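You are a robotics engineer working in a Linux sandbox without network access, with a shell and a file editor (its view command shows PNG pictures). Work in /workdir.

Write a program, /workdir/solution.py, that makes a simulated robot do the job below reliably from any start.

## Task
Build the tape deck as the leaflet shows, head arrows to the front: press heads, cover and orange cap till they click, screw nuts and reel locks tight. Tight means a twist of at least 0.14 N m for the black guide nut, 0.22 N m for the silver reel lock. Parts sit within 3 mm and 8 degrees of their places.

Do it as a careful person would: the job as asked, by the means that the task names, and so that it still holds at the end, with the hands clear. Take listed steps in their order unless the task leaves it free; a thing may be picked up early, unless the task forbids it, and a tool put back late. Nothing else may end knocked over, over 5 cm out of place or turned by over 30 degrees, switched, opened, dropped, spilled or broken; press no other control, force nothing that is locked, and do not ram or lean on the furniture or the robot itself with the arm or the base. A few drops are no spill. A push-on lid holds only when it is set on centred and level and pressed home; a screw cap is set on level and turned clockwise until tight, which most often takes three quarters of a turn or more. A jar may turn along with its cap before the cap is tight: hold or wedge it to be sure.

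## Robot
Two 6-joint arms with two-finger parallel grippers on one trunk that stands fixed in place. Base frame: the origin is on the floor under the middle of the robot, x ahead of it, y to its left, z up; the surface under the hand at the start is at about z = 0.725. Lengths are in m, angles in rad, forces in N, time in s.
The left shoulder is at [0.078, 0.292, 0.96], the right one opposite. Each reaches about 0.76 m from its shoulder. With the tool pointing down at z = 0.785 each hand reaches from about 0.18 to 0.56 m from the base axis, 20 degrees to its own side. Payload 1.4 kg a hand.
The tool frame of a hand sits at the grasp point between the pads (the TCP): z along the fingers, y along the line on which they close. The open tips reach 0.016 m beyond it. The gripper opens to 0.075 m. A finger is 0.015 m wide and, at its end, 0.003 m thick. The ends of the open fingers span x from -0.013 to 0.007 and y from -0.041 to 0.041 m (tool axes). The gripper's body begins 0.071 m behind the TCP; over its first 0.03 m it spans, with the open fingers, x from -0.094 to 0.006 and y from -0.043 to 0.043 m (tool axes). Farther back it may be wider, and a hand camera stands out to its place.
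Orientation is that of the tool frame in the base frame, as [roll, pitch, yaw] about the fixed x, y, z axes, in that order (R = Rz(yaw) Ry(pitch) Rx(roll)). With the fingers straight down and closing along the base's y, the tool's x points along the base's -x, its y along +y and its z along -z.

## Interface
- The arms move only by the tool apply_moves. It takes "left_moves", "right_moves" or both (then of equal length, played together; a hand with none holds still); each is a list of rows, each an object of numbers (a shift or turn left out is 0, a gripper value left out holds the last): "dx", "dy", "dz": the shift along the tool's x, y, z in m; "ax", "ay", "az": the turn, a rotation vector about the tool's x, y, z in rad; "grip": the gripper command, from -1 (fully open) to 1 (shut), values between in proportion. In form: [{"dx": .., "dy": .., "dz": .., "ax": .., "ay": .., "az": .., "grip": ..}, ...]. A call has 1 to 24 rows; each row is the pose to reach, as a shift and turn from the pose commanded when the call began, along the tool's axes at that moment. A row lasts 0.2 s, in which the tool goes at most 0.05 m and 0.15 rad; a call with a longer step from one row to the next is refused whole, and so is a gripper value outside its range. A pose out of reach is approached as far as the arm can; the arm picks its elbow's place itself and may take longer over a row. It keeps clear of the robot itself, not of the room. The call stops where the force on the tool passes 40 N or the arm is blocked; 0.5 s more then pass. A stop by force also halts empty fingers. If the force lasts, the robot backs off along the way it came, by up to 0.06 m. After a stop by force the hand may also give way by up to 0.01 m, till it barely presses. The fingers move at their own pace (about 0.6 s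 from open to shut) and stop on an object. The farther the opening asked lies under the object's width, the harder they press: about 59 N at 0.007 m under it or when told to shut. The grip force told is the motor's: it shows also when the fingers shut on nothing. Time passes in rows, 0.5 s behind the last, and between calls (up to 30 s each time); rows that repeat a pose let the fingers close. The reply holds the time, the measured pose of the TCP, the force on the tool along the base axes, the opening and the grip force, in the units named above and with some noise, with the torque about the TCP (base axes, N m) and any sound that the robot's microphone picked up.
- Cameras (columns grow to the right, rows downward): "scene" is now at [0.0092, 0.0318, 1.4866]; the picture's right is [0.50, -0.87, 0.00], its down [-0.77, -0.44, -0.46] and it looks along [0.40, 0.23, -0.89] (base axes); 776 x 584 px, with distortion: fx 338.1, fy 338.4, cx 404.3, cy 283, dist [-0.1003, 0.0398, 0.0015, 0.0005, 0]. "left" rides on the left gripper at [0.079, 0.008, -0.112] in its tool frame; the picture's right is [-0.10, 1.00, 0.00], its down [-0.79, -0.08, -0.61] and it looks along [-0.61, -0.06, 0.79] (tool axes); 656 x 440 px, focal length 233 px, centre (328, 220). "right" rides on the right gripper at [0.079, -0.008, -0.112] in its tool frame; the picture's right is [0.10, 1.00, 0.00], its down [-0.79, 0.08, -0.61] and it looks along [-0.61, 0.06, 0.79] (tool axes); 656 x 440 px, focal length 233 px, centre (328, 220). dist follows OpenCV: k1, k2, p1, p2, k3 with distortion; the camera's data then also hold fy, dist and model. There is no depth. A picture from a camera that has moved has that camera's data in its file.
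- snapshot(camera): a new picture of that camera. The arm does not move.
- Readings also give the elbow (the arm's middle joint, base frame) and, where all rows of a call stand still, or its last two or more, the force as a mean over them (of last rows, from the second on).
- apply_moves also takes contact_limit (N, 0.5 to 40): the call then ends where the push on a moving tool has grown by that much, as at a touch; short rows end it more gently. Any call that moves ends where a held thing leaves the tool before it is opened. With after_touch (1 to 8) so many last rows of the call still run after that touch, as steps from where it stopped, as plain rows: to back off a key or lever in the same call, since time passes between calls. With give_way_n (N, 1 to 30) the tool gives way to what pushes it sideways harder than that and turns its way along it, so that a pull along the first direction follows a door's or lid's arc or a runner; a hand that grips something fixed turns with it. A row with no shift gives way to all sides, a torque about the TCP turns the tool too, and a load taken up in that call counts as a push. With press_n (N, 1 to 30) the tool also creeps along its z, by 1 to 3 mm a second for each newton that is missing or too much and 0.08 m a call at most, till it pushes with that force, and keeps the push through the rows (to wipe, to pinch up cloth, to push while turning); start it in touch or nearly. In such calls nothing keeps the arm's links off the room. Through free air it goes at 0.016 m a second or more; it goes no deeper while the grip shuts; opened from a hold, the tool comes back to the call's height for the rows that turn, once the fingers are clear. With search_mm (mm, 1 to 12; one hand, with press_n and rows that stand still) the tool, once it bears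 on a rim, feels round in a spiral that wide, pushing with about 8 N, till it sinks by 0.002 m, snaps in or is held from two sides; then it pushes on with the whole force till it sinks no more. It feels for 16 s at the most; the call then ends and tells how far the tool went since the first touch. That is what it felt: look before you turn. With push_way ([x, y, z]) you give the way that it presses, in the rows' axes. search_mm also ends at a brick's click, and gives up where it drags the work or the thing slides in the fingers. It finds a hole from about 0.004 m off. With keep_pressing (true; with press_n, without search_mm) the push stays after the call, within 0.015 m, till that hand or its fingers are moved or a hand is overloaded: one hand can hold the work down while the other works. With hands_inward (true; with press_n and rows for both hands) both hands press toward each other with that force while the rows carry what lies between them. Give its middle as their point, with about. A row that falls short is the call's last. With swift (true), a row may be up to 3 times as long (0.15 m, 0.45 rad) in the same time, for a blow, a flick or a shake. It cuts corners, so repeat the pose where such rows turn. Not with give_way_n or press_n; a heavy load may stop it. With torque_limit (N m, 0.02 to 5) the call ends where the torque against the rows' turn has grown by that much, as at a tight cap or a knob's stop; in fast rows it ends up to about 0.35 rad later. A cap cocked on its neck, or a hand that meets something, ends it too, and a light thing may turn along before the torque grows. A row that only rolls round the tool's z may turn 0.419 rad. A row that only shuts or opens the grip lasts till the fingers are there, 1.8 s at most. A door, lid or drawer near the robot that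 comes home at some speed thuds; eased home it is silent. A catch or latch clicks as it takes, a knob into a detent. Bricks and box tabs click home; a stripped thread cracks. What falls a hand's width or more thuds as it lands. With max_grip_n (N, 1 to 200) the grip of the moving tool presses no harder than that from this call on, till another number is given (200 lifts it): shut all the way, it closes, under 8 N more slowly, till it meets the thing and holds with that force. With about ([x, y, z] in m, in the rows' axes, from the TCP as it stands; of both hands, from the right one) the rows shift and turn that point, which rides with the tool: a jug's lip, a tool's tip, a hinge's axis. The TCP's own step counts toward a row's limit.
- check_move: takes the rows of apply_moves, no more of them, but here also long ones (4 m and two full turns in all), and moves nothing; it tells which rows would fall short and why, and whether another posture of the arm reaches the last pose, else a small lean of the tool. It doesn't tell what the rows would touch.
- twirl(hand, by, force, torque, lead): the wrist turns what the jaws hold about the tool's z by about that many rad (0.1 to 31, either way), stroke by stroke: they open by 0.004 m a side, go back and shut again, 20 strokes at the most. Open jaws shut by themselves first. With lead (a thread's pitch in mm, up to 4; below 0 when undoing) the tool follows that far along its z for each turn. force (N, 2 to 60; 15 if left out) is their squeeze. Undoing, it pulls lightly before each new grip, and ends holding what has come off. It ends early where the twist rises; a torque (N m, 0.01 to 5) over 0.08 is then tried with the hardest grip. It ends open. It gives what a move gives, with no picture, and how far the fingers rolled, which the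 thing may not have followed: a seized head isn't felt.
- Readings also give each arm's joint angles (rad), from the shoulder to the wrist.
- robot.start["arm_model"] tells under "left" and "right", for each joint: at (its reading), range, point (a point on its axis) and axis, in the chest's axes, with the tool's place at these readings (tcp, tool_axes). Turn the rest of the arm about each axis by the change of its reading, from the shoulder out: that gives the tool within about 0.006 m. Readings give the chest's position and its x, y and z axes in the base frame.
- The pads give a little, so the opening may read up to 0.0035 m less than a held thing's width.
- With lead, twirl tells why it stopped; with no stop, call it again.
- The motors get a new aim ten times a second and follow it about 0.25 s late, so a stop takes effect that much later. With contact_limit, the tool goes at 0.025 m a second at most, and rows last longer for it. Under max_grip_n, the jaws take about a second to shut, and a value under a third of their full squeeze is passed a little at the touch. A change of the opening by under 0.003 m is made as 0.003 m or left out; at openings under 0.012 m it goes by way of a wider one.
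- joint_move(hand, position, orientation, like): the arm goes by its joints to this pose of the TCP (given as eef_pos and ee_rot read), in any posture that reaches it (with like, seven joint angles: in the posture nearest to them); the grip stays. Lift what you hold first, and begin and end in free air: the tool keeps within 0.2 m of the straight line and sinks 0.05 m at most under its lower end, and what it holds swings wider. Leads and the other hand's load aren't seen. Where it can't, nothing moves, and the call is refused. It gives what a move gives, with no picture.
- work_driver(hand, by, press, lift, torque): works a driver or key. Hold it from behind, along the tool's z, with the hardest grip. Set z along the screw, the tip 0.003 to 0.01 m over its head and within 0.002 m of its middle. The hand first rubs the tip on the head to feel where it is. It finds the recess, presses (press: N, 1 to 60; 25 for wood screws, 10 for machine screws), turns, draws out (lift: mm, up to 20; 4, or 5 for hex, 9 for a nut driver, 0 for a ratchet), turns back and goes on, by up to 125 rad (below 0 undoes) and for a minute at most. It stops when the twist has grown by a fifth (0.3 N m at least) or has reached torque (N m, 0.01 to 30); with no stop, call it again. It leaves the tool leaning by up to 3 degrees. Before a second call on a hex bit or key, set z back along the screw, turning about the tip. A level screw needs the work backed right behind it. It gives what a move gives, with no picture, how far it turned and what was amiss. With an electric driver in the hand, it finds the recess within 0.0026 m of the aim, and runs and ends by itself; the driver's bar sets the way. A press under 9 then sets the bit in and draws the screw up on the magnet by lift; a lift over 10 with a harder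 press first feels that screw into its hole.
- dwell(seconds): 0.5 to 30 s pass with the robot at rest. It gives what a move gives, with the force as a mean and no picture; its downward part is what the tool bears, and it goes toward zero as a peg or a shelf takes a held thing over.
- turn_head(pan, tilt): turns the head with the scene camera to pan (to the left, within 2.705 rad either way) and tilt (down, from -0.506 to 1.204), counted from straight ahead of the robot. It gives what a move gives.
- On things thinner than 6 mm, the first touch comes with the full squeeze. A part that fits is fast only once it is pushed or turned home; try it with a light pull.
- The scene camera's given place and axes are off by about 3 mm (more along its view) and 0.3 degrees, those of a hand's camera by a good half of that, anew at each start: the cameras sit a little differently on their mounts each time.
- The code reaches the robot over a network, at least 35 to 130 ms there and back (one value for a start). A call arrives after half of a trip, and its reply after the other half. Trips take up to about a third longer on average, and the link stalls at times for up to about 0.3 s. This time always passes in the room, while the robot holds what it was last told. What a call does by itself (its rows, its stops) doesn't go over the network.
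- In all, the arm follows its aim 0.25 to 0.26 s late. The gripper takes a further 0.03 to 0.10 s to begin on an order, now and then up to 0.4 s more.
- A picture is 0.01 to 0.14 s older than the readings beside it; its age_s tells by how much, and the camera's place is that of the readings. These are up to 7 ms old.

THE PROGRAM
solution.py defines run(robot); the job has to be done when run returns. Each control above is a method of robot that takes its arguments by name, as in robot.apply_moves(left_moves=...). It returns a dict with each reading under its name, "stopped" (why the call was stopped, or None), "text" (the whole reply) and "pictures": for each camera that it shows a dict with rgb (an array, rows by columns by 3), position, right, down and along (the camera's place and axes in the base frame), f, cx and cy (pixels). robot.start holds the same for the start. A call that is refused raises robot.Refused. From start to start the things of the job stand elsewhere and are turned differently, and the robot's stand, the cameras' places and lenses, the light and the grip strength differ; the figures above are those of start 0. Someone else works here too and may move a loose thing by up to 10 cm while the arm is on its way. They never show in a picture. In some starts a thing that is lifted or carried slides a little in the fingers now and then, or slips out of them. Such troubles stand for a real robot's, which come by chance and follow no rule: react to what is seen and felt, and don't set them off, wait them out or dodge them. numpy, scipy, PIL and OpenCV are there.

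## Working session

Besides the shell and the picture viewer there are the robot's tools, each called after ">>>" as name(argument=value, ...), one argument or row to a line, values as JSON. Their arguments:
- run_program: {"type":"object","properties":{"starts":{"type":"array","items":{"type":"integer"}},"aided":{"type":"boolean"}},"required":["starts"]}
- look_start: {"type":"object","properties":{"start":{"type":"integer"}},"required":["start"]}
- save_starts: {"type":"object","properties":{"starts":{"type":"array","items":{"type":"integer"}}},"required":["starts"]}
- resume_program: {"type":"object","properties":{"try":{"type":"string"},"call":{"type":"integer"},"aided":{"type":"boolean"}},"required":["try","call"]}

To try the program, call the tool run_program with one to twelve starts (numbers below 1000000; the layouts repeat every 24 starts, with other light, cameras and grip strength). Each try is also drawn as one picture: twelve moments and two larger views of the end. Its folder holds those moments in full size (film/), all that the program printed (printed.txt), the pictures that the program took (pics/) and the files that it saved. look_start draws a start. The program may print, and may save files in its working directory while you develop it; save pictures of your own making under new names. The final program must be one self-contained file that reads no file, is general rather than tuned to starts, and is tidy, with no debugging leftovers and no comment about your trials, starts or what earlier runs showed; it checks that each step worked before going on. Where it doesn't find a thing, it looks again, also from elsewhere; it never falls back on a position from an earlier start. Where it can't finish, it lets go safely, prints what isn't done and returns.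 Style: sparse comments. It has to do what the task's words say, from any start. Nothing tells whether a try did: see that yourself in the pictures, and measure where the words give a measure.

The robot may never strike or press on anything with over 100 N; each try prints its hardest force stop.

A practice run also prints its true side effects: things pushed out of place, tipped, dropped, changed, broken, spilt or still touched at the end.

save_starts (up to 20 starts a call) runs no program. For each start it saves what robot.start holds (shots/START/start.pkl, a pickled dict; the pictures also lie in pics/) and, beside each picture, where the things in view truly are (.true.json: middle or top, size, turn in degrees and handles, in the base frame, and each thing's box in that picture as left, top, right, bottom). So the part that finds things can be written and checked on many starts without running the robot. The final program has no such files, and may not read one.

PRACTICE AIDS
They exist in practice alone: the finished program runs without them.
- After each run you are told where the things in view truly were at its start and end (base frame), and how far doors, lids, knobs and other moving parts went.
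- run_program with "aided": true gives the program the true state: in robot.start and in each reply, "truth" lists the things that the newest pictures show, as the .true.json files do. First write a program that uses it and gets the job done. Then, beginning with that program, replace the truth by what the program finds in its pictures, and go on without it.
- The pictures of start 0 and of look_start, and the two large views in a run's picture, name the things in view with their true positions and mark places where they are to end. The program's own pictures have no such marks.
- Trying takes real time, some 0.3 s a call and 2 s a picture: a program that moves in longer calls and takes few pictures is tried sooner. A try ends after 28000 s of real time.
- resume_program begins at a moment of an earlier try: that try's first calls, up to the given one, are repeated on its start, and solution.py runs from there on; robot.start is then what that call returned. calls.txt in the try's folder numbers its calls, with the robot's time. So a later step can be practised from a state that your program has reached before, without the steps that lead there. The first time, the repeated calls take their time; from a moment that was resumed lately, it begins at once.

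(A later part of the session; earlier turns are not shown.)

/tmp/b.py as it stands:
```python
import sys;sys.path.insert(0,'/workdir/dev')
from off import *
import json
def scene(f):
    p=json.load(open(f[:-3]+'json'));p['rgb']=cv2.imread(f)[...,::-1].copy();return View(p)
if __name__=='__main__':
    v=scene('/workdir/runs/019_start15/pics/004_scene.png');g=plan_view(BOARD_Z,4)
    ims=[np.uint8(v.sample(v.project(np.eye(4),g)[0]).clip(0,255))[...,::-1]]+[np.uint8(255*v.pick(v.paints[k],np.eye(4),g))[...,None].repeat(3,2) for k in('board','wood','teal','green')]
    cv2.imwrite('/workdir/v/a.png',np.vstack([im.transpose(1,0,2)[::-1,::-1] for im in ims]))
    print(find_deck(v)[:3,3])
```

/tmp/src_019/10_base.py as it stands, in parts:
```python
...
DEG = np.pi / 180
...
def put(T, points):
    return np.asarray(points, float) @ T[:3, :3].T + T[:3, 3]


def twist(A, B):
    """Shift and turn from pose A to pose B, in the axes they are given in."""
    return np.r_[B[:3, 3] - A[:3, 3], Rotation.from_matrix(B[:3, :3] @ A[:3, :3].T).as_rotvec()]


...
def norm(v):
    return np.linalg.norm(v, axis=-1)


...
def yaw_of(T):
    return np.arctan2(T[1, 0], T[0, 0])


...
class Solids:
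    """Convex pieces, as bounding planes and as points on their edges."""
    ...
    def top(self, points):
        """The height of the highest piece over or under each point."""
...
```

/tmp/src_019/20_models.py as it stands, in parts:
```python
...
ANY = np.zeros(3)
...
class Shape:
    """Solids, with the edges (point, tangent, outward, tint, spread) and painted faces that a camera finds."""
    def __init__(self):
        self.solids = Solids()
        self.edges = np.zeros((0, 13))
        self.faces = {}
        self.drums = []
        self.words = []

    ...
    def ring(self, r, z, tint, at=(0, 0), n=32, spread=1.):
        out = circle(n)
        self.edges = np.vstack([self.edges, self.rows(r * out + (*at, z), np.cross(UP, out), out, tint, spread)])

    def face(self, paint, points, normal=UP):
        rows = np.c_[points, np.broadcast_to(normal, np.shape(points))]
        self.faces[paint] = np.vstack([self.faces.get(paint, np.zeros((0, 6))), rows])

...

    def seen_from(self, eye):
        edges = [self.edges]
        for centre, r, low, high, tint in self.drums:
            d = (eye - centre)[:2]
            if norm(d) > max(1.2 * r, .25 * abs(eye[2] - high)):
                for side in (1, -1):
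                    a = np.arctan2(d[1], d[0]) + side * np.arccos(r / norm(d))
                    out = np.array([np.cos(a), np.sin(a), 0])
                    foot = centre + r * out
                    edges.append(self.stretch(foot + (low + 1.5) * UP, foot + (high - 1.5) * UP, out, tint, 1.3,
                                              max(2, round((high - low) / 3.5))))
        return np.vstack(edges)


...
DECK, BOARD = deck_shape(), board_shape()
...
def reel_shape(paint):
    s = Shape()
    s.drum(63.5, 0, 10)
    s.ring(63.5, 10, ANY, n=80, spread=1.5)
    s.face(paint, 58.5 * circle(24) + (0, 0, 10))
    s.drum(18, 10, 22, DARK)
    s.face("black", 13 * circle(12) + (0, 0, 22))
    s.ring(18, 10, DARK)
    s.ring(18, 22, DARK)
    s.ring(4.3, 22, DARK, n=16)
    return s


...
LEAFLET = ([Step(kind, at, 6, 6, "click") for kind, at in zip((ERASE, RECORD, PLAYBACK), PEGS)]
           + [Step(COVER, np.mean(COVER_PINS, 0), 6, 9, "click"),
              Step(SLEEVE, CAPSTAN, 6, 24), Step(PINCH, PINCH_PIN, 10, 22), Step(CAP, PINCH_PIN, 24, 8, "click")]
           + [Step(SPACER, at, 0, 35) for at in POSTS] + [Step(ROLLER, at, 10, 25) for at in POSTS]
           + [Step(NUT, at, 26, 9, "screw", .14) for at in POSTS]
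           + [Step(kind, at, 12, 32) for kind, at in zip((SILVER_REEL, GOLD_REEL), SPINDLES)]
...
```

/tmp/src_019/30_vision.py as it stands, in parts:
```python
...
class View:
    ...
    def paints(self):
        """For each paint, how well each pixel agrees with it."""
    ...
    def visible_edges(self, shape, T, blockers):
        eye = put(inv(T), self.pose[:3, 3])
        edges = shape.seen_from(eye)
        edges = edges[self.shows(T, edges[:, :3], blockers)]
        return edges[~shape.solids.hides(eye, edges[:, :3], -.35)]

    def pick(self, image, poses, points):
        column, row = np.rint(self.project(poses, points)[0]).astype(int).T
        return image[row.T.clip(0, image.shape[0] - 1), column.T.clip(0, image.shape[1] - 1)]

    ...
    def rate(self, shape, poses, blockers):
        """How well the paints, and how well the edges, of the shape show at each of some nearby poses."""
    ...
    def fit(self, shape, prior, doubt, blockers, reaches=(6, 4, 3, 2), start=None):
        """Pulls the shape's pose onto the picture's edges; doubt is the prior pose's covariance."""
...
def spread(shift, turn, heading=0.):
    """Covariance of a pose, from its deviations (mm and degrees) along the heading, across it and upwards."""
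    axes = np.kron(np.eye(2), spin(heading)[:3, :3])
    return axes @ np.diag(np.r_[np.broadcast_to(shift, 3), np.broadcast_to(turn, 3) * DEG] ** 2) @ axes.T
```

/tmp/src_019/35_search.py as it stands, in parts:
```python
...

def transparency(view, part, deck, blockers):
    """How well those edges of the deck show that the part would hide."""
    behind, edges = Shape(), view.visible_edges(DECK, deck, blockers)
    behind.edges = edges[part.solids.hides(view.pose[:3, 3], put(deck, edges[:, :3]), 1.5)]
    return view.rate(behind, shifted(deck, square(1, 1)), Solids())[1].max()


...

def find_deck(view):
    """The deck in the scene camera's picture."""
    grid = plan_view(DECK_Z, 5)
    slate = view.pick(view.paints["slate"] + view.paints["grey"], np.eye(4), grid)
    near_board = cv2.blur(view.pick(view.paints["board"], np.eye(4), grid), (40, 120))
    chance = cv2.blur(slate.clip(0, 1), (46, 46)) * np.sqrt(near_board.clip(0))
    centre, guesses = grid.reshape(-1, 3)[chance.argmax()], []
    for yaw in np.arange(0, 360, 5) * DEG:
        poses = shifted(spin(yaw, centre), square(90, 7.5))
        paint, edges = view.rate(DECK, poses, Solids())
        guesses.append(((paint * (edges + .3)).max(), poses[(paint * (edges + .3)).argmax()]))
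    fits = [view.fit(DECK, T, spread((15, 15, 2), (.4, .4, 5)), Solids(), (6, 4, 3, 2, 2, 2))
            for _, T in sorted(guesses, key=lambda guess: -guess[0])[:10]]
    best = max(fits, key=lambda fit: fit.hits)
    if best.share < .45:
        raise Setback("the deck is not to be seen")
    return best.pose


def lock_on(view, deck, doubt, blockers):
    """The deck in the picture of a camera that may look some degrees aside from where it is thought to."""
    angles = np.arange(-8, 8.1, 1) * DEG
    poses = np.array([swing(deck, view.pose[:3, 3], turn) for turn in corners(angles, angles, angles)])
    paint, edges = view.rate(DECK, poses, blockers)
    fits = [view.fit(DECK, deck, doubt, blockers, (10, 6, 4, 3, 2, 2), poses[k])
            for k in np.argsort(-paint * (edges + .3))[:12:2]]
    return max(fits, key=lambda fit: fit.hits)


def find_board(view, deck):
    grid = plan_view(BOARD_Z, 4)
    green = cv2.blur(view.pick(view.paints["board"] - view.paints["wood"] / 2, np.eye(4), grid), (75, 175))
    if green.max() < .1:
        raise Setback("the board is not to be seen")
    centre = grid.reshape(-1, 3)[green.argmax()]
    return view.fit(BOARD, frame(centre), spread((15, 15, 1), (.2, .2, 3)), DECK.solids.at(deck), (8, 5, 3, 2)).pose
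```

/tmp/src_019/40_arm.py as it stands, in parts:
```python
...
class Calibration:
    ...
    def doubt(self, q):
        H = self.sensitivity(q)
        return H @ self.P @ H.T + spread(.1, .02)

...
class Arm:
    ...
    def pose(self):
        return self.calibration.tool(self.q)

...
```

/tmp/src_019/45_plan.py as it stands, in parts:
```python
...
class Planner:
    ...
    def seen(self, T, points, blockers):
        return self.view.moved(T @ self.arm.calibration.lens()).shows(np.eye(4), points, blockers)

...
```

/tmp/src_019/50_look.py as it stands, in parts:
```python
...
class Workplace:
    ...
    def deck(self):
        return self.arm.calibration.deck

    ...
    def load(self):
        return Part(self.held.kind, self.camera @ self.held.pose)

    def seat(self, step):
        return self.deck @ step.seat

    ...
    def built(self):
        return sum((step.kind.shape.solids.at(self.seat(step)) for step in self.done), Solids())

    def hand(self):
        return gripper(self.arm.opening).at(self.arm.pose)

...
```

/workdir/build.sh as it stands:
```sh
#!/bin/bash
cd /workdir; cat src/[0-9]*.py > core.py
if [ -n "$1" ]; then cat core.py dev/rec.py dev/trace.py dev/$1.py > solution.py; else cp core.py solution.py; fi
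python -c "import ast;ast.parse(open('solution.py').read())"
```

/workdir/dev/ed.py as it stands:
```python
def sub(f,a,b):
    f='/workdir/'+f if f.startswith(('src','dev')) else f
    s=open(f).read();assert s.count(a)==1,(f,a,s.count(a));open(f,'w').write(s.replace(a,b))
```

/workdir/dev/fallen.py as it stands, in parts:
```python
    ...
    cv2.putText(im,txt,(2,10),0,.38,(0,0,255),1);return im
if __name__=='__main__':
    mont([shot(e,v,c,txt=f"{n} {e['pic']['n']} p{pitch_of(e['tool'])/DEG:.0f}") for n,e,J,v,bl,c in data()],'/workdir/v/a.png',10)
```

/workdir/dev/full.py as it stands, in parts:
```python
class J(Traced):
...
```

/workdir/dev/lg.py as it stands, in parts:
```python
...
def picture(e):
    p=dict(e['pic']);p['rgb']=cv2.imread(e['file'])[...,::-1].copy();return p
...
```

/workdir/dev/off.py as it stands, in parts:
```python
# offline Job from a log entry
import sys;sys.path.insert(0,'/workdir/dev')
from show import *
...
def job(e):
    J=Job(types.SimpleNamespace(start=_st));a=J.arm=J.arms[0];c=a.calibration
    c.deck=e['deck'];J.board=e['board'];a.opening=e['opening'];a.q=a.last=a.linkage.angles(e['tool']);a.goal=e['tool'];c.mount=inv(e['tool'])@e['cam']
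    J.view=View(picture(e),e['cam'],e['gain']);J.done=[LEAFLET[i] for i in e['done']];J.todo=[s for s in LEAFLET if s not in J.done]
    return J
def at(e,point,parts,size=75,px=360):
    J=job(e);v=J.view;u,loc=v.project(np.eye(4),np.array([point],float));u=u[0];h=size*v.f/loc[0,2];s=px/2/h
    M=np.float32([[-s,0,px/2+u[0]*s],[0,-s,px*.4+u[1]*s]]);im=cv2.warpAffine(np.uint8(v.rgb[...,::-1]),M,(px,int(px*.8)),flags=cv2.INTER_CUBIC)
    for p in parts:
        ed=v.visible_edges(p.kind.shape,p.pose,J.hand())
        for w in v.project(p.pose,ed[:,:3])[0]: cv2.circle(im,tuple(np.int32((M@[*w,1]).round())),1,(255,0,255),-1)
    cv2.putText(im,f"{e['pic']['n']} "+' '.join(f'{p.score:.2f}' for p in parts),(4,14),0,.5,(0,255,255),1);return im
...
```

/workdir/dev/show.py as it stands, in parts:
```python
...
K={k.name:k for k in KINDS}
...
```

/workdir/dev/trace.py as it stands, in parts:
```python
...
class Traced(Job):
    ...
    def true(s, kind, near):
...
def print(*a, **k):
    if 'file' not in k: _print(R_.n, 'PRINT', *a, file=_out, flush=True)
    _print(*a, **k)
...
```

View /workdir/v/a.png

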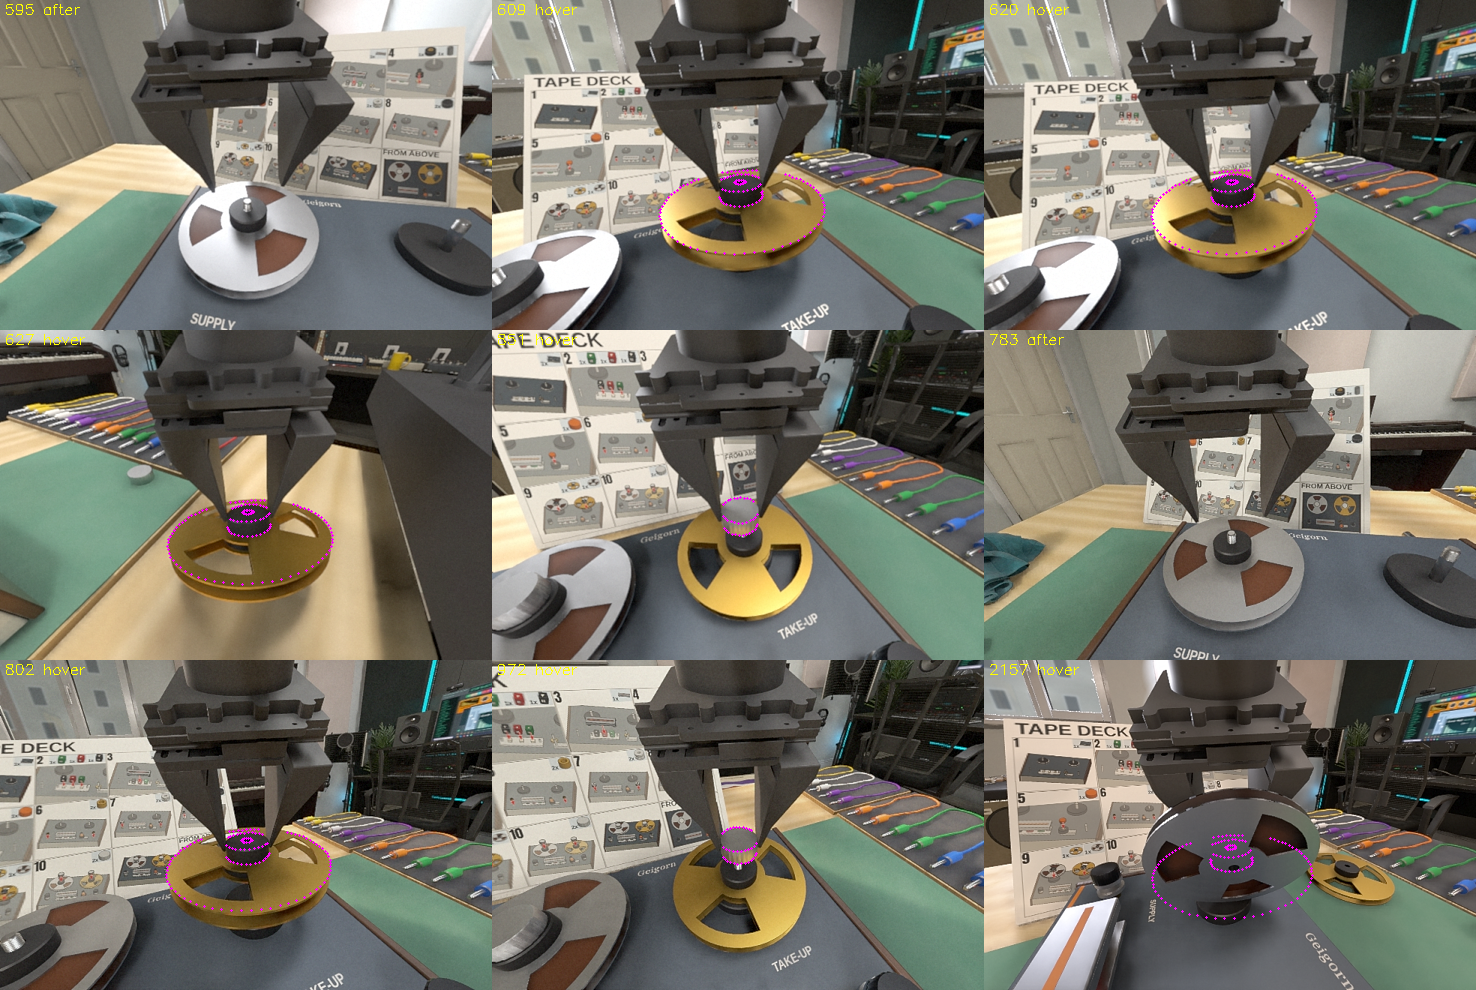

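```bash
cd /workdir && python - <<'E'
import sys;sys.path.insert(0,'dev')
from ed import sub
sub('src/20_models.py','''    def seen_from(self, eye):
''','''    def carrying(self, other, T):
        """This shape with another one standing on it; that has some play, so its edges count less."""
        both, solids = copy.copy(self), other.solids.at(T)
        edges = other.edges * np.r_[np.ones(12), 1.5] + np.r_[T[:3, 3], np.zeros(10)]
        both.solids, both.edges = self.solids + solids, np.vstack([self.edges, edges])
        both.faces = {paint: face[solids.top(face) == 0] for paint, face in self.faces.items()}
        return both

    def seen_from(self, eye):
''')
E
./build.sh; cat > /tmp/a2.py <<'E'
import sys;sys.path.insert(0,'/workdir/dev')
from off import *
def rig(J):
    s=DECK
    for st in J.done: s=s.carrying(st.kind.shape,st.seat)
    return s
def prior(J):
    c=J.arm.calibration;c.P=np.diag(np.r_[np.ones(6)*.08*DEG,c.PLAY_SIZE,[.5]*3,.2,.2,.3,[.03*DEG]*3,.1,.1,.1,[.03*DEG]*3]**2);return c.doubt(J.arm.q)
if __name__=='__main__':
  for n in map(int,sys.argv[1:]):
    L=load(f'019_start{n}');seen={}
    for e in L['log']:
        if e['tag'] in('hover','after') and e['step'] is not None:
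            key=(e['step'],e['tag'],e['aligned'])
            if key in seen or (e['step']<13 and (e['tag']!='hover' or e['step'] not in(3,6,11,12))): continue
            seen[key]=1;J=job(e);D=prior(J);ld=K[e['held'][0]].shape.solids.at(e['cam']@e['held'][1]) if e['held'] else Solids()
            a=J.view.fit(DECK,J.deck,D,J.hand()+J.built()+ld);t0=time.time();b=J.view.fit(rig(J),J.deck,D,J.hand()+ld);t0=time.time()-t0
            p=LEAFLET[e['step']].seat[:3,3]+(0,0,LEAFLET[e['step']].pin)
            def sd(f):
                Jm=np.c_[np.eye(3),np.cross(np.eye(3),J.deck[:3,:3]@p).T];return np.sqrt(np.diag(Jm@f.doubt@Jm.T)).round(1)
            print(n,e['pic']['n'],e['step'],e['tag'],int(e['aligned']),a.hits,round(a.share,2),(put(a.pose,p)-put(J.deck,p)).round(1),sd(a),'|',b.hits,round(b.share,2),(put(b.pose,p)-put(J.deck,p)).round(1),sd(b),round(t0,2))
E
python /tmp/a2.py 0 3 11 22
```

```text
0 107 3 hover 1 162 0.81 [ 0.  -0.   0.1] [0.1 0.2 0.3] | 172 0.78 [ 0.  -0.   0.1] [0.1 0.2 0.3] 0.02
0 219 6 hover 1 237 0.81 [-0.   0.1  0.1] [0.1 0.2 0.4] | 392 0.75 [-0.   0.1  0.6] [0.1 0.1 0.3] 0.04
0 392 11 hover 1 218 0.89 [-0.   0.   0.1] [0.1 0.2 0.5] | 459 0.73 [-0.  -0.1  0.4] [0.1 0.2 0.4] 0.05
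0 502 12 hover 1 152 0.8 [ 0. -0.  0.] [0.1 0.2 0.4] | 353 0.68 [-0.  -0.   0.2] [0.1 0.1 0.3] 0.04
0 581 13 hover 1 76 0.79 [ 0.2 -0.2  0. ] [0.6 0.4 0.3] | 76 0.79 [ 0.2 -0.2  0. ] [0.6 0.4 0.3] 0.01
0 595 13 after 0 106 0.58 [0.3 0.6 0.1] [0.4 0.2 0.3] | 106 0.58 [0.3 0.6 0.1] [0.4 0.2 0.3] 0.02
0 609 14 hover 0 16 1.0 [ 0.4  0.8 -0.5] [0.8 0.5 0.5] | 64 0.63 [1.  1.  0.2] [0.2 0.3 0.3] 0.01
0 614 14 hover 1 134 0.92 [ 0.  0. -0.] [0.2 0.4 0.6] | 271 0.67 [-0.  -0.1  0.2] [0.2 0.3 0.4] 0.03
0 631 14 after 0 15 0.13 [1.8 0.3 2.2] [0.7 1.1 0.6] | 38 0.18 [-0.1 -0.3  0.1] [0.8 0.7 0.6] 0.02
0 736 14 after 1 87 0.76 [ 0.1 -0.  -0.1] [0.3 0.2 0.4] | 139 0.61 [-0.1 -0.   0.1] [0.3 0.2 0.3] 0.02
0 767 15 hover 1 53 0.87 [-0.1  0.3 -0.2] [0.3 0.6 0.5] | 257 0.56 [-0.4 -0.3  0.7] [0.2 0.3 0.3] 0.03
0 851 16 hover 0 25 0.71 [-1.  -1.5  0.1] [0.2 0.5 0.7] | 147 0.53 [-1.3 -1.3  1. ] [0.1 0.2 0.3] 0.04
0 866 16 after 0 25 0.89 [ 0.4 -0.3  0.6] [0.8 0.5 0.6] | 158 0.55 [ 0.3 -0.9  1.1] [0.3 0.2 0.3] 0.03
0 877 16 hover 1 78 0.93 [-0.1 -0.1 -0.2] [0.3 0.5 0.5] | 279 0.53 [-0.5 -0.1  0.3] [0.3 0.3 0.4] 0.05
3 99 3 hover 1 152 0.76 [ 0.  -0.1 -0.1] [0.1 0.2 0.2] | 173 0.74 [ 0.  -0.1 -0.1] [0.1 0.2 0.2] 0.02
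3 484 6 hover 1 252 0.85 [ 0.   0.  -0.1] [0.1 0.2 0.4] | 399 0.75 [-0.  -0.1  0.4] [0.1 0.1 0.4] 0.04
3 584 11 hover 1 226 0.83 [-0.  -0.   0.2] [0.1 0.2 0.4] | 443 0.73 [ 0.  -0.2  0.5] [0.1 0.2 0.4] 0.05
3 680 12 hover 1 177 0.84 [ 0. -0.  0.] [0.1 0.2 0.4] | 349 0.73 [ 0.  -0.   0.2] [0.1 0.1 0.3] 0.05
3 767 13 hover 1 69 0.77 [ 0.1 -0.1 -0.1] [0.7 0.4 0.3] | 69 0.77 [ 0.1 -0.1 -0.1] [0.7 0.4 0.3] 0.02
3 783 13 after 0 81 0.45 [0.3 0.7 0.6] [0.4 0.3 0.3] | 81 0.45 [0.3 0.7 0.6] [0.4 0.3 0.3] 0.02
3 791 14 hover 0 16 0.89 [ 0.9  0.8 -0. ] [0.7 0.5 0.5] | 61 0.56 [1.3 0.8 0.9] [0.2 0.2 0.3] 0.02
3 796 14 hover 1 147 0.99 [ 0. -0. -0.] [0.2 0.4 0.5] | 299 0.74 [-0.  -0.1  0.3] [0.2 0.2 0.4] 0.04
3 825 14 after 0 56 0.49 [3.6 2.6 1.8] [0.4 0.2 0.3] | 38 0.17 [2.1 1.2 1.2] [0.5 0.3 0.4] 0.03
3 869 15 hover 1 74 0.87 [ 0.1 -0.1  0.3] [0.3 0.3 0.4] | 306 0.71 [-0.  -0.2  0.8] [0.2 0.2 0.3] 0.04
3 972 16 hover 0 32 0.82 [0.8 1.5 1.3] [0.2 0.3 0.4] | 179 0.63 [1.  0.9 1.5] [0.1 0.2 0.3] 0.03
3 987 16 after 0 20 0.83 [1.1 1.1 1.1] [0.8 0.4 0.5] | 157 0.56 [2.3 0.8 2.3] [0.4 0.2 0.2] 0.02
11 114 3 hover 1 156 0.77 [-0.1 -0.   0.1] [0.2 0.1 0.3] | 156 0.77 [-0.1 -0.   0.1] [0.2 0.1 0.3] 0.02
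11 196 3 hover 0 0 0 [0. 0. 0.] [1.5 1.9 1.5] | 0 0 [0. 0. 0.] [1.5 1.9 1.5] 0.0
11 291 6 hover 1 252 0.86 [-0.  0.  0.] [0.2 0.1 0.4] | 419 0.82 [ 0.  -0.   0.3] [0.1 0.1 0.3] 0.03
11 418 11 hover 1 123 0.83 [ 0.   0.  -0.2] [0.3 0.2 0.4] | 226 0.77 [ 0.1 -0.  -0. ] [0.2 0.2 0.4] 0.03
11 502 12 hover 1 97 0.77 [0.2 0.1 0.2] [0.3 0.2 0.3] | 237 0.63 [0.3 0.1 0.3] [0.1 0.1 0.2] 0.03
11 581 13 hover 1 77 0.86 [-0.4  0.1  0. ] [0.4 0.3 0.4] | 398 0.61 [ 0.6 -0.2  0.2] [0.2 0.2 0.3] 0.07
11 597 13 after 0 120 0.55 [-0.8  1.4 -0. ] [0.3 0.2 0.3] | 446 0.59 [-0.3  1.3  0.1] [0.2 0.2 0.2] 0.06
11 607 14 hover 0 37 0.88 [-0.3  1.   0.4] [0.6 0.5 0.5] | 193 0.54 [-0.2  0.7  0.4] [0.4 0.3 0.5] 0.03
11 612 14 hover 1 60 0.92 [-0.  0. -0.] [0.4 0.9 0.7] | 146 0.65 [ 0.1 -0.5 -0.1] [0.3 0.6 0.6] 0.02
11 643 14 after 0 75 0.53 [0.6 1.4 1. ] [0.3 0.2 0.4] | 222 0.49 [0.6 1.3 1.1] [0.3 0.2 0.4] 0.03
11 654 15 hover 1 87 0.92 [ 0.   0.  -0.1] [0.2 0.3 0.5] | 443 0.64 [ 0.2 -0.6  0.3] [0.2 0.2 0.3] 0.04
11 740 16 hover 1 82 0.89 [ 0.  -0.   0.1] [0.2 0.2 0.4] | 420 0.69 [ 0.1 -0.3  1. ] [0.1 0.1 0.3] 0.06
22 133 3 hover 1 162 0.78 [-0. -0.  0.] [0.2 0.1 0.3] | 162 0.78 [-0. -0.  0.] [0.2 0.1 0.3] 0.02
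22 201 6 hover 1 249 0.86 [ 0.  -0.   0.1] [0.2 0.1 0.3] | 397 0.78 [ 0.1 -0.1  0.5] [0.1 0.1 0.3] 0.03
22 253 6 hover 0 0 0 [0. 0. 0.] [1.7 2.3 1.9] | 0 0 [0. 0. 0.] [1.7 2.3 1.9] 0.0
22 512 11 hover 1 133 0.88 [-0.   0.1  0. ] [0.3 0.2 0.4] | 238 0.8 [ 0.1 -0.   0.1] [0.2 0.2 0.4] 0.03
22 612 12 hover 1 93 0.81 [0.1 0.1 0.1] [0.3 0.2 0.3] | 222 0.66 [0.4 0.1 0.4] [0.2 0.1 0.2] 0.03
22 771 13 hover 1 89 0.91 [-0.2  0.1  0.2] [0.3 0.3 0.4] | 406 0.61 [-0.  -0.   0.5] [0.2 0.2 0.3] 0.06
22 787 13 after 0 117 0.53 [ 0.3  1.7 -0.1] [0.5 0.2 0.3] | 449 0.59 [-0.5  1.4  0.4] [0.2 0.2 0.2] 0.05
22 795 14 hover 0 39 0.87 [-0.5  2.3  0.4] [0.5 0.5 0.4] | 210 0.59 [-0.2  1.8  0.6] [0.4 0.3 0.4] 0.03
22 800 14 hover 1 54 0.95 [0. 0. 0.] [0.3 0.7 0.7] | 131 0.6 [ 0.  -0.4 -0.1] [0.2 0.5 0.6] 0.02
22 830 14 after 0 73 0.52 [ 1.1 -0.3  0.8] [0.3 0.2 0.4] | 236 0.53 [ 0.9 -0.5  1.1] [0.2 0.2 0.3] 0.03
22 846 15 hover 1 109 0.99 [ 0.  -0.  -0.1] [0.2 0.3 0.4] | 472 0.63 [ 0.2 -0.5  0.3] [0.2 0.2 0.3] 0.05
22 932 16 hover 1 52 0.9 [0.4 0.1 0.1] [0.5 0.5 0.4] | 292 0.61 [ 1.3 -1.1  0.2] [0.2 0.2 0.3] 0.03
```

```bash
cd /workdir && cat > /tmp/a3.py <<'E'
import sys;sys.path.insert(0,'/tmp')
from a2 import *
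for n in (0,3,11,22,2,7):
    L=load(f'019_start{n}');res={}
    for e in L['log']:
        if e['step'] and e['step']>=14 and e['aligned'] and 13 in e['done']:
            J=job(e);ld=K[e['held'][0]].shape.solids.at(e['cam']@e['held'][1]) if e['held'] else Solids()
            a=J.view.fit(DECK,J.deck,prior(J),J.hand()+J.built()+ld)
            if a.hits<130: continue
            for i in (13,14):
                if i in e['done']:
                    st=LEAFLET[i];S=a.pose@st.seat;s=Shape();s.ring(63.5,10,ANY,n=80,spread=1.5);s.solids=st.kind.shape.solids
                    f=J.view.fit(s,S,spread((.5,.5,2),(.2,.2,.01)),J.hand()+ld)
                    if f.hits>35: res.setdefault(i,[]).append(np.r_[twist(S,f.pose)[:3],f.hits,f.share])
    for i,v in res.items(): print(n,i,len(v),np.mean(v,0),np.std(v,0)[:3])
E
python /tmp/a3.py; grep -h "SITS" runs/019_start{0,11,22}/out.txt | tail -8 | cut -c1-150; python - <<'E'
import json
for t in json.load(open('/workdir/shots/0/pics/000_scene.true.json'))['things']:
    print(t['name'],t.get('size'),t.get('foot_top_z'))
E
```

```text
3 13 1 [ 0.26 -0.16  0.39 71.    0.89] [0. 0. 0.]
2 13 1 [ 0.06 -0.15  0.9  75.    0.94] [0. 0. 0.]
7 14 6 [-0.08 -0.33  0.32 54.    0.82] [0.04 0.01 0.07]
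343  SITS 0.55 [-0.1 -0.2 -0.1] 0 truth (array([-0.2, -0.4,  0. ]), -140, 0)
361  SITS 0.53 [-0.  -0.1  0.1] 0 truth (array([ 0.7,  0.3, -0. ]), 2, 0)
379  SITS 0.76 [-0.1 -0.2  0.7] 0 truth (array([-0.2, -0.4,  0. ]), -2, 0)
450  SITS 0.18 [ 0.1 -0.   5.7] 0 truth (array([-258.3,   30.7,    3.4]), -2, 0)
487  SITS 0.59 [0.1 0.  1.3] 0 truth (array([ 0.7,  0.3, -0. ]), 15, 0)
677  SITS 0.56 [0.  0.1 0.7] 0 truth (array([-0.3,  0.3,  0.5]), 30, 0)
787  SITS 0.41 [0.  0.8 0.4] 0 truth (array([-0.1, -0.8,  0. ]), -105, 0)
830  SITS 0.51 [ 0.4 -0.5  2.6] 0 truth (array([ 0.1,  0.5, -0. ]), -45, 0)
bare tape deck [0.346, 0.244, 0.094] [0.737, 0.83]
brass spacer [0.015, 0.014, 0.01] [0.725, 0.735]
guide roller [0.026, 0.026, 0.016] [0.725, 0.741]
brass spacer [0.015, 0.014, 0.01] [0.725, 0.735]
guide roller [0.026, 0.026, 0.016] [0.725, 0.741]
capstan sleeve [0.013, 0.012, 0.022] [0.737, 0.759]
rubber pinch roller [0.028, 0.028, 0.014] [0.737, 0.751]
full silver reel [0.127, 0.127, 0.022] [0.737, 0.759]
empty gold reel [0.127, 0.127, 0.022] [0.737, 0.759]
black guide nut [0.026, 0.026, 0.013] [0.737, 0.75]
silver reel lock [0.032, 0.032, 0.014] [0.737, 0.751]
black guide nut [0.026, 0.026, 0.013] [0.737, 0.75]
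silver reel lock [0.032, 0.032, 0.014] [0.737, 0.751]
black erase head [0.018, 0.022, 0.021] [0.737, 0.758]
red record head [0.018, 0.022, 0.021] [0.737, 0.758]
green playback head [0.018, 0.022, 0.021] [0.737, 0.758]
```

```bash
cd /workdir && python - <<'E'
import sys;sys.path.insert(0,'dev')
from ed import sub
sub('src/20_models.py','''    def carrying(self, other, T):
        """This shape with another one standing on it; that has some play, so its edges count less."""
        both, solids = copy.copy(self), other.solids.at(T)
        edges = other.edges * np.r_[np.ones(12), 1.5] + np.r_[T[:3, 3], np.zeros(10)]
        both.solids, both.edges = self.solids + solids, np.vstack([self.edges, edges])
        both.faces = {paint: face[solids.top(face) == 0] for paint, face in self.faces.items()}
        return both
''','''    def carrying(self, other, T):
        """This shape with another one standing on it, whose rim makes up for the edges that it covers."""
        both, solids = copy.copy(self), other.solids.at(T)
        rim = other.rim + np.r_[T[:3, 3], np.zeros(9), .5]
        both.solids, both.edges = self.solids + solids, np.vstack([self.edges[solids.top(self.edges) == 0], rim])
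        both.faces = {paint: face[solids.top(face) == 0] for paint, face in self.faces.items()}
        return both
''')
sub('src/20_models.py','''        self.edges = np.zeros((0, 13))
''','''        self.edges = self.rim = np.zeros((0, 13))
''')
sub('src/20_models.py','''    s.ring(63.5, 10, ANY, n=80, spread=1.5)
''','''    s.ring(63.5, 10, ANY, n=80, spread=1.5)
    s.rim = s.edges
''')
E
./build.sh; sed -i 's/b=J.view.fit(rig(J),J.deck,D,J.hand()+ld)/b=J.view.fit(rig(J),J.deck,D,J.hand()+(ld if e["held"] else LEAFLET[e["step"]].kind.shape.solids.at(J.seat(LEAFLET[e["step"]]))))/' /tmp/a2.py; python /tmp/a2.py 0 3 11 22 5 7
```

```text
0 107 3 hover 1 162 0.81 [ 0.  -0.   0.1] [0.1 0.2 0.3] | 162 0.81 [ 0.  -0.   0.1] [0.1 0.2 0.3] 0.02
0 219 6 hover 1 237 0.81 [-0.   0.1  0.1] [0.1 0.2 0.4] | 213 0.79 [0.  0.1 0.1] [0.1 0.2 0.4] 0.02
0 392 11 hover 1 218 0.89 [-0.   0.   0.1] [0.1 0.2 0.5] | 192 0.88 [-0.  -0.1  0.1] [0.1 0.2 0.5] 0.02
0 502 12 hover 1 152 0.8 [ 0. -0.  0.] [0.1 0.2 0.4] | 138 0.77 [0.  0.  0.1] [0.1 0.2 0.4] 0.02
0 581 13 hover 1 76 0.79 [ 0.2 -0.2  0. ] [0.6 0.4 0.3] | 76 0.79 [ 0.2 -0.2  0. ] [0.6 0.4 0.3] 0.01
0 595 13 after 0 106 0.58 [0.3 0.6 0.1] [0.4 0.2 0.3] | 85 0.8 [0.2 0.6 0.1] [0.6 0.3 0.3] 0.01
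0 609 14 hover 0 16 1.0 [ 0.4  0.8 -0.5] [0.8 0.5 0.5] | 50 0.93 [ 0.4  0.8 -0.2] [0.7 0.4 0.3] 0.01
0 614 14 hover 1 134 0.92 [ 0.  0. -0.] [0.2 0.4 0.6] | 150 0.84 [-0.   0.   0.1] [0.2 0.4 0.5] 0.02
0 631 14 after 0 15 0.13 [1.8 0.3 2.2] [0.7 1.1 0.6] | 20 0.24 [-0.  -1.   0.2] [0.9 1.  0.7] 0.01
0 736 14 after 1 87 0.76 [ 0.1 -0.  -0.1] [0.3 0.2 0.4] | 59 0.64 [-0.1  0.1 -0.1] [0.6 0.3 0.3] 0.01
0 767 15 hover 1 53 0.87 [-0.1  0.3 -0.2] [0.3 0.6 0.5] | 59 0.57 [-0.1 -0.9  0.4] [0.2 0.4 0.4] 0.01
0 851 16 hover 0 25 0.71 [-1.  -1.5  0.1] [0.2 0.5 0.7] | 83 0.59 [-1.1 -1.5  0.6] [0.2 0.2 0.3] 0.02
0 866 16 after 0 25 0.89 [ 0.4 -0.3  0.6] [0.8 0.5 0.6] | 98 0.74 [ 0.3 -1.1  1. ] [0.4 0.2 0.4] 0.02
0 877 16 hover 1 78 0.93 [-0.1 -0.1 -0.2] [0.3 0.5 0.5] | 73 0.5 [-0.3 -0.2 -0.3] [0.3 0.3 0.4] 0.02
3 99 3 hover 1 152 0.76 [ 0.  -0.1 -0.1] [0.1 0.2 0.2] | 152 0.76 [ 0.  -0.1 -0.1] [0.1 0.2 0.2] 0.01
3 484 6 hover 1 252 0.85 [ 0.   0.  -0.1] [0.1 0.2 0.4] | 226 0.83 [ 0.  0. -0.] [0.1 0.2 0.4] 0.02
3 584 11 hover 1 226 0.83 [-0.  -0.   0.2] [0.1 0.2 0.4] | 202 0.83 [-0.  -0.   0.2] [0.1 0.2 0.4] 0.02
3 680 12 hover 1 177 0.84 [ 0. -0.  0.] [0.1 0.2 0.4] | 162 0.83 [0. 0. 0.] [0.1 0.2 0.4] 0.02
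3 767 13 hover 1 69 0.77 [ 0.1 -0.1 -0.1] [0.7 0.4 0.3] | 69 0.77 [ 0.1 -0.1 -0.1] [0.7 0.4 0.3] 0.02
3 783 13 after 0 81 0.45 [0.3 0.7 0.6] [0.4 0.3 0.3] | 70 0.69 [0.4 0.6 0.6] [0.6 0.3 0.3] 0.01
3 791 14 hover 0 16 0.89 [ 0.9  0.8 -0. ] [0.7 0.5 0.5] | 45 0.79 [1.2 0.9 0.5] [0.6 0.3 0.3] 0.01
3 796 14 hover 1 147 0.99 [ 0. -0. -0.] [0.2 0.4 0.5] | 177 0.99 [-0.  -0.   0.1] [0.2 0.3 0.5] 0.02
3 825 14 after 0 56 0.49 [3.6 2.6 1.8] [0.4 0.2 0.3] | 34 0.42 [ 1.   1.2 -0.4] [0.8 0.5 0.5] 0.01
3 869 15 hover 1 74 0.87 [ 0.1 -0.1  0.3] [0.3 0.3 0.4] | 122 0.84 [ 0.  -0.2  0.7] [0.2 0.2 0.3] 0.02
3 972 16 hover 0 32 0.82 [0.8 1.5 1.3] [0.2 0.3 0.4] | 92 0.64 [0.8 1.  1.2] [0.2 0.2 0.3] 0.02
3 987 16 after 0 20 0.83 [1.1 1.1 1.1] [0.8 0.4 0.5] | 36 0.3 [1.5 0.9 1.7] [0.6 0.4 0.4] 0.02
11 114 3 hover 1 156 0.77 [-0.1 -0.   0.1] [0.2 0.1 0.3] | 156 0.77 [-0.1 -0.   0.1] [0.2 0.1 0.3] 0.02
11 196 3 hover 0 0 0 [0. 0. 0.] [1.5 1.9 1.5] | 0 0 [0. 0. 0.] [1.5 1.9 1.5] 0.0
11 291 6 hover 1 252 0.86 [-0.  0.  0.] [0.2 0.1 0.4] | 227 0.87 [-0.   0.   0.1] [0.2 0.1 0.4] 0.02
11 418 11 hover 1 123 0.83 [ 0.   0.  -0.2] [0.3 0.2 0.4] | 123 0.83 [ 0.   0.  -0.2] [0.3 0.2 0.4] 0.02
11 502 12 hover 1 97 0.77 [0.2 0.1 0.2] [0.3 0.2 0.3] | 96 0.74 [0.2 0.1 0.2] [0.3 0.2 0.3] 0.02
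11 581 13 hover 1 77 0.86 [-0.4  0.1  0. ] [0.4 0.3 0.4] | 52 0.81 [-0.5  0.   0.1] [0.4 0.3 0.4] 0.02
11 597 13 after 0 120 0.55 [-0.8  1.4 -0. ] [0.3 0.2 0.3] | 84 0.72 [-0.3  1.3  0. ] [0.6 0.3 0.3] 0.02
11 607 14 hover 0 37 0.88 [-0.3  1.   0.4] [0.6 0.5 0.5] | 40 0.89 [-0.3  1.   0.5] [0.6 0.5 0.5] 0.01
11 612 14 hover 1 60 0.92 [-0.  0. -0.] [0.4 0.9 0.7] | 86 0.84 [ 0.1 -0.3 -0.2] [0.3 0.7 0.6] 0.01
11 643 14 after 0 75 0.53 [0.6 1.4 1. ] [0.3 0.2 0.4] | 49 0.82 [0.3 1.7 1. ] [0.5 0.4 0.5] 0.01
11 654 15 hover 1 87 0.92 [ 0.   0.  -0.1] [0.2 0.3 0.5] | 111 0.66 [ 0.1 -0.5  0. ] [0.2 0.3 0.4] 0.02
11 740 16 hover 1 82 0.89 [ 0.  -0.   0.1] [0.2 0.2 0.4] | 132 0.68 [ 0.  -0.2  0.5] [0.2 0.2 0.4] 0.02
22 133 3 hover 1 162 0.78 [-0. -0.  0.] [0.2 0.1 0.3] | 162 0.78 [-0. -0.  0.] [0.2 0.1 0.3] 0.02
22 201 6 hover 1 249 0.86 [ 0.  -0.   0.1] [0.2 0.1 0.3] | 226 0.87 [-0.  -0.   0.1] [0.2 0.1 0.3] 0.02
22 253 6 hover 0 0 0 [0. 0. 0.] [1.7 2.3 1.9] | 0 0 [0. 0. 0.] [1.7 2.3 1.9] 0.0
22 512 11 hover 1 133 0.88 [-0.   0.1  0. ] [0.3 0.2 0.4] | 133 0.88 [-0.   0.1  0. ] [0.3 0.2 0.4] 0.02
22 612 12 hover 1 93 0.81 [0.1 0.1 0.1] [0.3 0.2 0.3] | 95 0.81 [0.2 0.1 0.1] [0.3 0.2 0.3] 0.02
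22 771 13 hover 1 89 0.91 [-0.2  0.1  0.2] [0.3 0.3 0.4] | 59 0.87 [-0.1 -0.   0.3] [0.3 0.3 0.4] 0.01
22 787 13 after 0 117 0.53 [ 0.3  1.7 -0.1] [0.5 0.2 0.3] | 83 0.72 [-0.2  1.3  0.2] [0.6 0.3 0.3] 0.02
22 795 14 hover 0 39 0.87 [-0.5  2.3  0.4] [0.5 0.5 0.4] | 41 0.85 [-0.5  2.2  0.5] [0.5 0.5 0.5] 0.01
22 800 14 hover 1 54 0.95 [0. 0. 0.] [0.3 0.7 0.7] | 80 0.82 [ 0.1 -0.2 -0.2] [0.3 0.7 0.6] 0.01
22 830 14 after 0 73 0.52 [ 1.1 -0.3  0.8] [0.3 0.2 0.4] | 53 0.87 [ 0.8 -0.1  0.7] [0.4 0.4 0.4] 0.01
22 846 15 hover 1 109 0.99 [ 0.  -0.  -0.1] [0.2 0.3 0.4] | 147 0.77 [ 0.1 -0.2 -0.1] [0.2 0.3 0.4] 0.02
22 932 16 hover 1 52 0.9 [0.4 0.1 0.1] [0.5 0.5 0.4] | 74 0.6 [ 1.1 -0.7 -0. ] [0.3 0.3 0.4] 0.02
5 119 3 hover 1 148 0.75 [-0.  0.  0.] [0.1 0.2 0.2] | 148 0.75 [-0.  0.  0.] [0.1 0.2 0.2] 0.02
5 185 6 hover 1 241 0.83 [-0.   0.1  0.1] [0.1 0.2 0.4] | 217 0.81 [-0.   0.1  0.1] [0.1 0.2 0.4] 0.02
5 306 11 hover 1 216 0.89 [-0.   0.   0.2] [0.1 0.2 0.4] | 190 0.87 [-0.   0.   0.2] [0.1 0.2 0.4] 0.02
5 386 12 hover 1 200 0.82 [ 0.  -0.   0.3] [0.1 0.2 0.4] | 172 0.8 [0.  0.  0.3] [0.1 0.2 0.4] 0.02
5 464 13 hover 1 70 0.8 [ 0.1 -0.1 -0.2] [0.7 0.4 0.3] | 70 0.8 [ 0.1 -0.1 -0.2] [0.7 0.4 0.3] 0.01
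5 480 13 after 0 92 0.51 [0.3 1.5 0.2] [0.4 0.3 0.3] | 78 0.79 [0.4 1.4 0.2] [0.6 0.3 0.3] 0.01
5 488 14 hover 0 16 0.89 [1.  0.6 0.4] [0.7 0.5 0.5] | 53 0.93 [1.2 0.8 0.8] [0.6 0.3 0.3] 0.01
5 493 14 hover 1 144 1.0 [ 0. -0.  0.] [0.2 0.4 0.5] | 170 0.98 [-0.  -0.   0.1] [0.2 0.4 0.5] 0.02
5 522 14 after 1 93 0.82 [ 0.3 -0.  -0.2] [0.3 0.2 0.3] | 73 0.86 [-0.   0.1  0.1] [0.6 0.3 0.3] 0.01
5 557 15 hover 0 35 0.97 [-0.2  1.4  0.2] [0.6 0.5 0.5] | 133 0.85 [-0.6  1.6  0.3] [0.2 0.2 0.3] 0.02
5 572 15 after 0 25 0.89 [0.4 2.2 0.5] [0.7 0.4 0.5] | 107 0.8 [0.7 1.9 1.1] [0.3 0.2 0.3] 0.02
5 628 16 after 0 34 0.92 [ 0.7 -0.   0.5] [0.6 0.4 0.5] | 131 0.77 [ 1.4 -0.   1. ] [0.3 0.2 0.3] 0.02
7 308 6 hover 1 253 0.78 [-0. -0.  0.] [0.1 0.2 0.3] | 255 0.77 [-0. -0.  0.] [0.1 0.2 0.3] 0.02
7 439 11 hover 1 242 0.87 [ 0.  -0.  -0.2] [0.1 0.2 0.4] | 253 0.88 [ 0.  -0.  -0.2] [0.1 0.2 0.4] 0.03
7 520 12 hover 1 225 0.85 [ 0.  -0.1  0.3] [0.1 0.2 0.4] | 229 0.85 [ 0.  -0.1  0.3] [0.1 0.2 0.4] 0.03
7 604 13 hover 1 91 0.82 [ 0.  -0.  -0.1] [0.4 0.3 0.4] | 91 0.82 [ 0.  -0.  -0.1] [0.4 0.3 0.4] 0.01
7 618 13 after 0 115 0.57 [ 0.3  1.2 -0.2] [0.4 0.3 0.3] | 104 0.84 [ 0.4  1.1 -0.1] [0.5 0.3 0.3] 0.01
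7 632 14 hover 0 21 1.0 [1.2 1.  1. ] [0.5 0.4 0.4] | 53 0.88 [1.1 1.  1.3] [0.4 0.3 0.3] 0.01
7 637 14 hover 1 137 0.91 [ 0.  0. -0.] [0.2 0.4 0.5] | 165 0.9 [-0.   0.   0.1] [0.2 0.4 0.5] 0.02
7 657 14 after 0 15 0.13 [0.7 1.5 1. ] [0.7 0.4 0.6] | 11 0.13 [-0.2 -0.1 -0.2] [0.8 0.6 0.7] 0.01
7 689 14 after 1 148 0.72 [ 0.1 -0.   0.2] [0.2 0.2 0.3] | 154 0.93 [0.  0.  0.1] [0.2 0.2 0.4] 0.02
7 701 15 hover 1 121 0.96 [-0.1 -0.1 -0.1] [0.3 0.5 0.5] | 181 0.91 [-0.  -0.3  0. ] [0.2 0.3 0.3] 0.02
7 787 16 hover 1 135 0.96 [ 0.  -0.   0.1] [0.2 0.2 0.4] | 207 0.9 [ 0.  -0.1  0.1] [0.2 0.2 0.3] 0.02
```

```bash
cd /workdir && python - <<'E'
import sys;sys.path.insert(0,'dev')
from ed import sub
sub('src/20_models.py','''    def carrying(self, other, T):
        """This shape with another one standing on it, whose rim makes up for the edges that it covers."""
        both, solids = copy.copy(self), other.solids.at(T)
        rim = other.rim + np.r_[T[:3, 3], np.zeros(9), .5]
        both.solids, both.edges = self.solids + solids, np.vstack([self.edges[solids.top(self.edges) == 0], rim])
''','''    def carrying(self, solids):
        """This shape with something standing on it."""
        both = copy.copy(self)
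        both.solids, both.edges = self.solids + solids, self.edges[solids.top(self.edges) == 0]
''')
sub('src/20_models.py','self.edges = self.rim = np','self.edges = np')
sub('src/20_models.py','''    s.rim = s.edges
''','')
# search
sub('src/35_search.py','''def transparency(view, part, deck, blockers):
    """How well those edges of the deck show that the part would hide."""
    behind, edges = Shape(), view.visible_edges(DECK, deck, blockers)
''','''def transparency(view, part, deck, blockers):
    """How well those edges of the deck show that the part would hide."""
    behind, edges = Shape(), view.visible_edges(DECK, deck, blockers)
''')
sub('src/35_search.py','''def find_deck(view):
    """The deck in the scene camera's picture."""''','''def find_deck(view, shape):
    """The deck in the scene camera's picture."""''')
sub('src/35_search.py','view.rate(DECK, poses, Solids())','view.rate(shape, poses, Solids())')
sub('src/35_search.py','view.fit(DECK, T, spread((15, 15, 2)','view.fit(shape, T, spread((15, 15, 2)')
sub('src/35_search.py','def lock_on(view, deck, doubt, blockers):','def lock_on(view, shape, deck, doubt, blockers):')
sub('src/35_search.py','view.rate(DECK, poses, blockers)','view.rate(shape, poses, blockers)')
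sub('src/35_search.py','view.fit(DECK, deck, doubt, blockers, (10','view.fit(shape, deck, doubt, blockers, (10')
sub('src/35_search.py','''    green = cv2.blur(view.pick(view.paints["board"] - view.paints["wood"] / 2, np.eye(4), grid), (75, 175))
''','''    green = view.pick(view.paints["board"] - view.paints["wood"] / 2, np.eye(4), grid)
    green = cv2.blur(green, (75, 175), borderType=cv2.BORDER_CONSTANT) * (norm(grid - deck[:3, 3]) < 200)
''')
E
./build.sh; cat > /tmp/b2.py <<'E'
import sys;sys.path.insert(0,'/tmp')
from b import *
def rig(k):
    s=DECK
    for st in LEAFLET[:k]: s=s.carrying(st.kind.shape.solids.at(st.seat))
    return s
if __name__=='__main__':
  for d in sorted(glob.glob('/workdir/runs/019_*')):
    for f in sorted(glob.glob(d+'/pics/*scene.png'))[1:4]:
        n=int(os.path.basename(f).split('_')[0]);v=scene(f)
        k=0
        if n>20:
            L=pickle.load(open(d+'/log.pkl','rb'));k=max(len(e['done']) for e in L['log'] if e['pic']['n']<n+3)
        try: D=find_deck(v,rig(k));B=find_board(v,D);print(f[14:],k,D[:3,3],round(yaw_of(D)/DEG,1),B[:3,3],round(yaw_of(B)/DEG,1))
        except Setback as x: print(f[14:],k,x)
E
python /tmp/b2.py
```

```text
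019_start0/pics/004_scene.png 0 [508.94 266.92 788.68] -90.4 [519.57 266.73 737.86] -0.1
019_start0/pics/670_scene.png 14 [509.71 266.8  787.67] -90.5 [519.5 266.8 737.7] -0.1
019_start0/pics/681_scene.png 14 [509.65 266.81 787.68] -90.4 [519.54 266.82 737.69] -0.1
019_start11/pics/004_scene.png 0 [482.   359.06 782.85] -0.3 [512.53 318.   734.26] -0.2
019_start11/pics/668_scene.png 15 [479.82 358.45 784.96] -0.4 [512.5  317.88 733.3 ] -0.2
019_start11/pics/679_scene.png 15 [479.8  358.48 784.95] -0.4 [512.52 317.83 733.31] -0.2
019_start15/pics/004_scene.png 0 [515.42 265.07 787.83] -89.9 [526.57 265.25 736.64] 0.1
019_start2/pics/004_scene.png 0 [510.85 266.02 784.86] -90.3 [521.82 267.6  734.94] -0.3
019_start2/pics/589_scene.png 14 [510.24 266.19 785.61] -90.3 [521.85 267.34 734.19] -0.3
019_start2/pics/600_scene.png 14 [510.24 266.2  785.64] -90.3 [521.83 267.35 734.2 ] -0.3
019_start22/pics/004_scene.png 0 [508.6  337.37 787.78] -6.9 [521.74 321.82 736.64] 0.0
019_start22/pics/859_scene.png 15 [508.39 337.46 787.1 ] -7.0 [521.58 321.74 736.68] -0.0
019_start23/pics/004_scene.png 0 [563.44 229.98 786.84] 176.5 [577.52 220.77 735.34] -0.1
019_start23/pics/2230_scene.png 13 [563.19 229.79 786.97] 176.4 [577.65 220.66 735.02] -0.2
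019_start23/pics/2280_scene.png 13 [564.21 229.77 787.02] 176.6 [578.34 220.62 735.01] -0.2
019_start3/pics/004_scene.png 0 [510.1  270.73 786.13] -89.8 [521.27 271.78 735.33] 0.1
019_start3/pics/1040_scene.png 15 [511.38 270.16 785.57] -89.7 [521.95 271.43 734.88] 0.1
019_start3/pics/1042_scene.png 15 [511.14 270.7  786.4 ] -90.0 [522.27 271.84 735.03] 0.1
019_start5/pics/004_scene.png 0 [513.18 264.03 785.72] -90.1 [524.2  264.98 735.27] 0.0
019_start5/pics/543_scene.png 15 [513.11 264.05 786.03] -90.1 [524.31 265.   734.76] -0.0
019_start5/pics/554_scene.png 15 [513.09 264.05 786.06] -90.1 [524.34 264.98 734.74] -0.0
019_start6/pics/004_scene.png 0 [505.28 320.75 781.43] -90.1 [515.34 323.08 733.66] -0.3
019_start6/pics/739_scene.png 13 [504.94 320.33 782.17] -90.1 [515.38 323.01 733.15] -0.3
019_start6/pics/750_scene.png 13 [504.79 320.31 782.44] -90.2 [515.39 323.   733.16] -0.3
019_start7/pics/004_scene.png 0 [512.82 267.67 787.92] -90.2 [523.91 268.33 736.97] -0.1
019_start7/pics/693_scene.png 14 [513.12 268.   787.75] -90.3 [523.99 268.5  736.81] -0.1
019_start7/pics/704_scene.png 14 [513.11 268.   787.76] -90.3 [524.   268.48 736.79] -0.1
```

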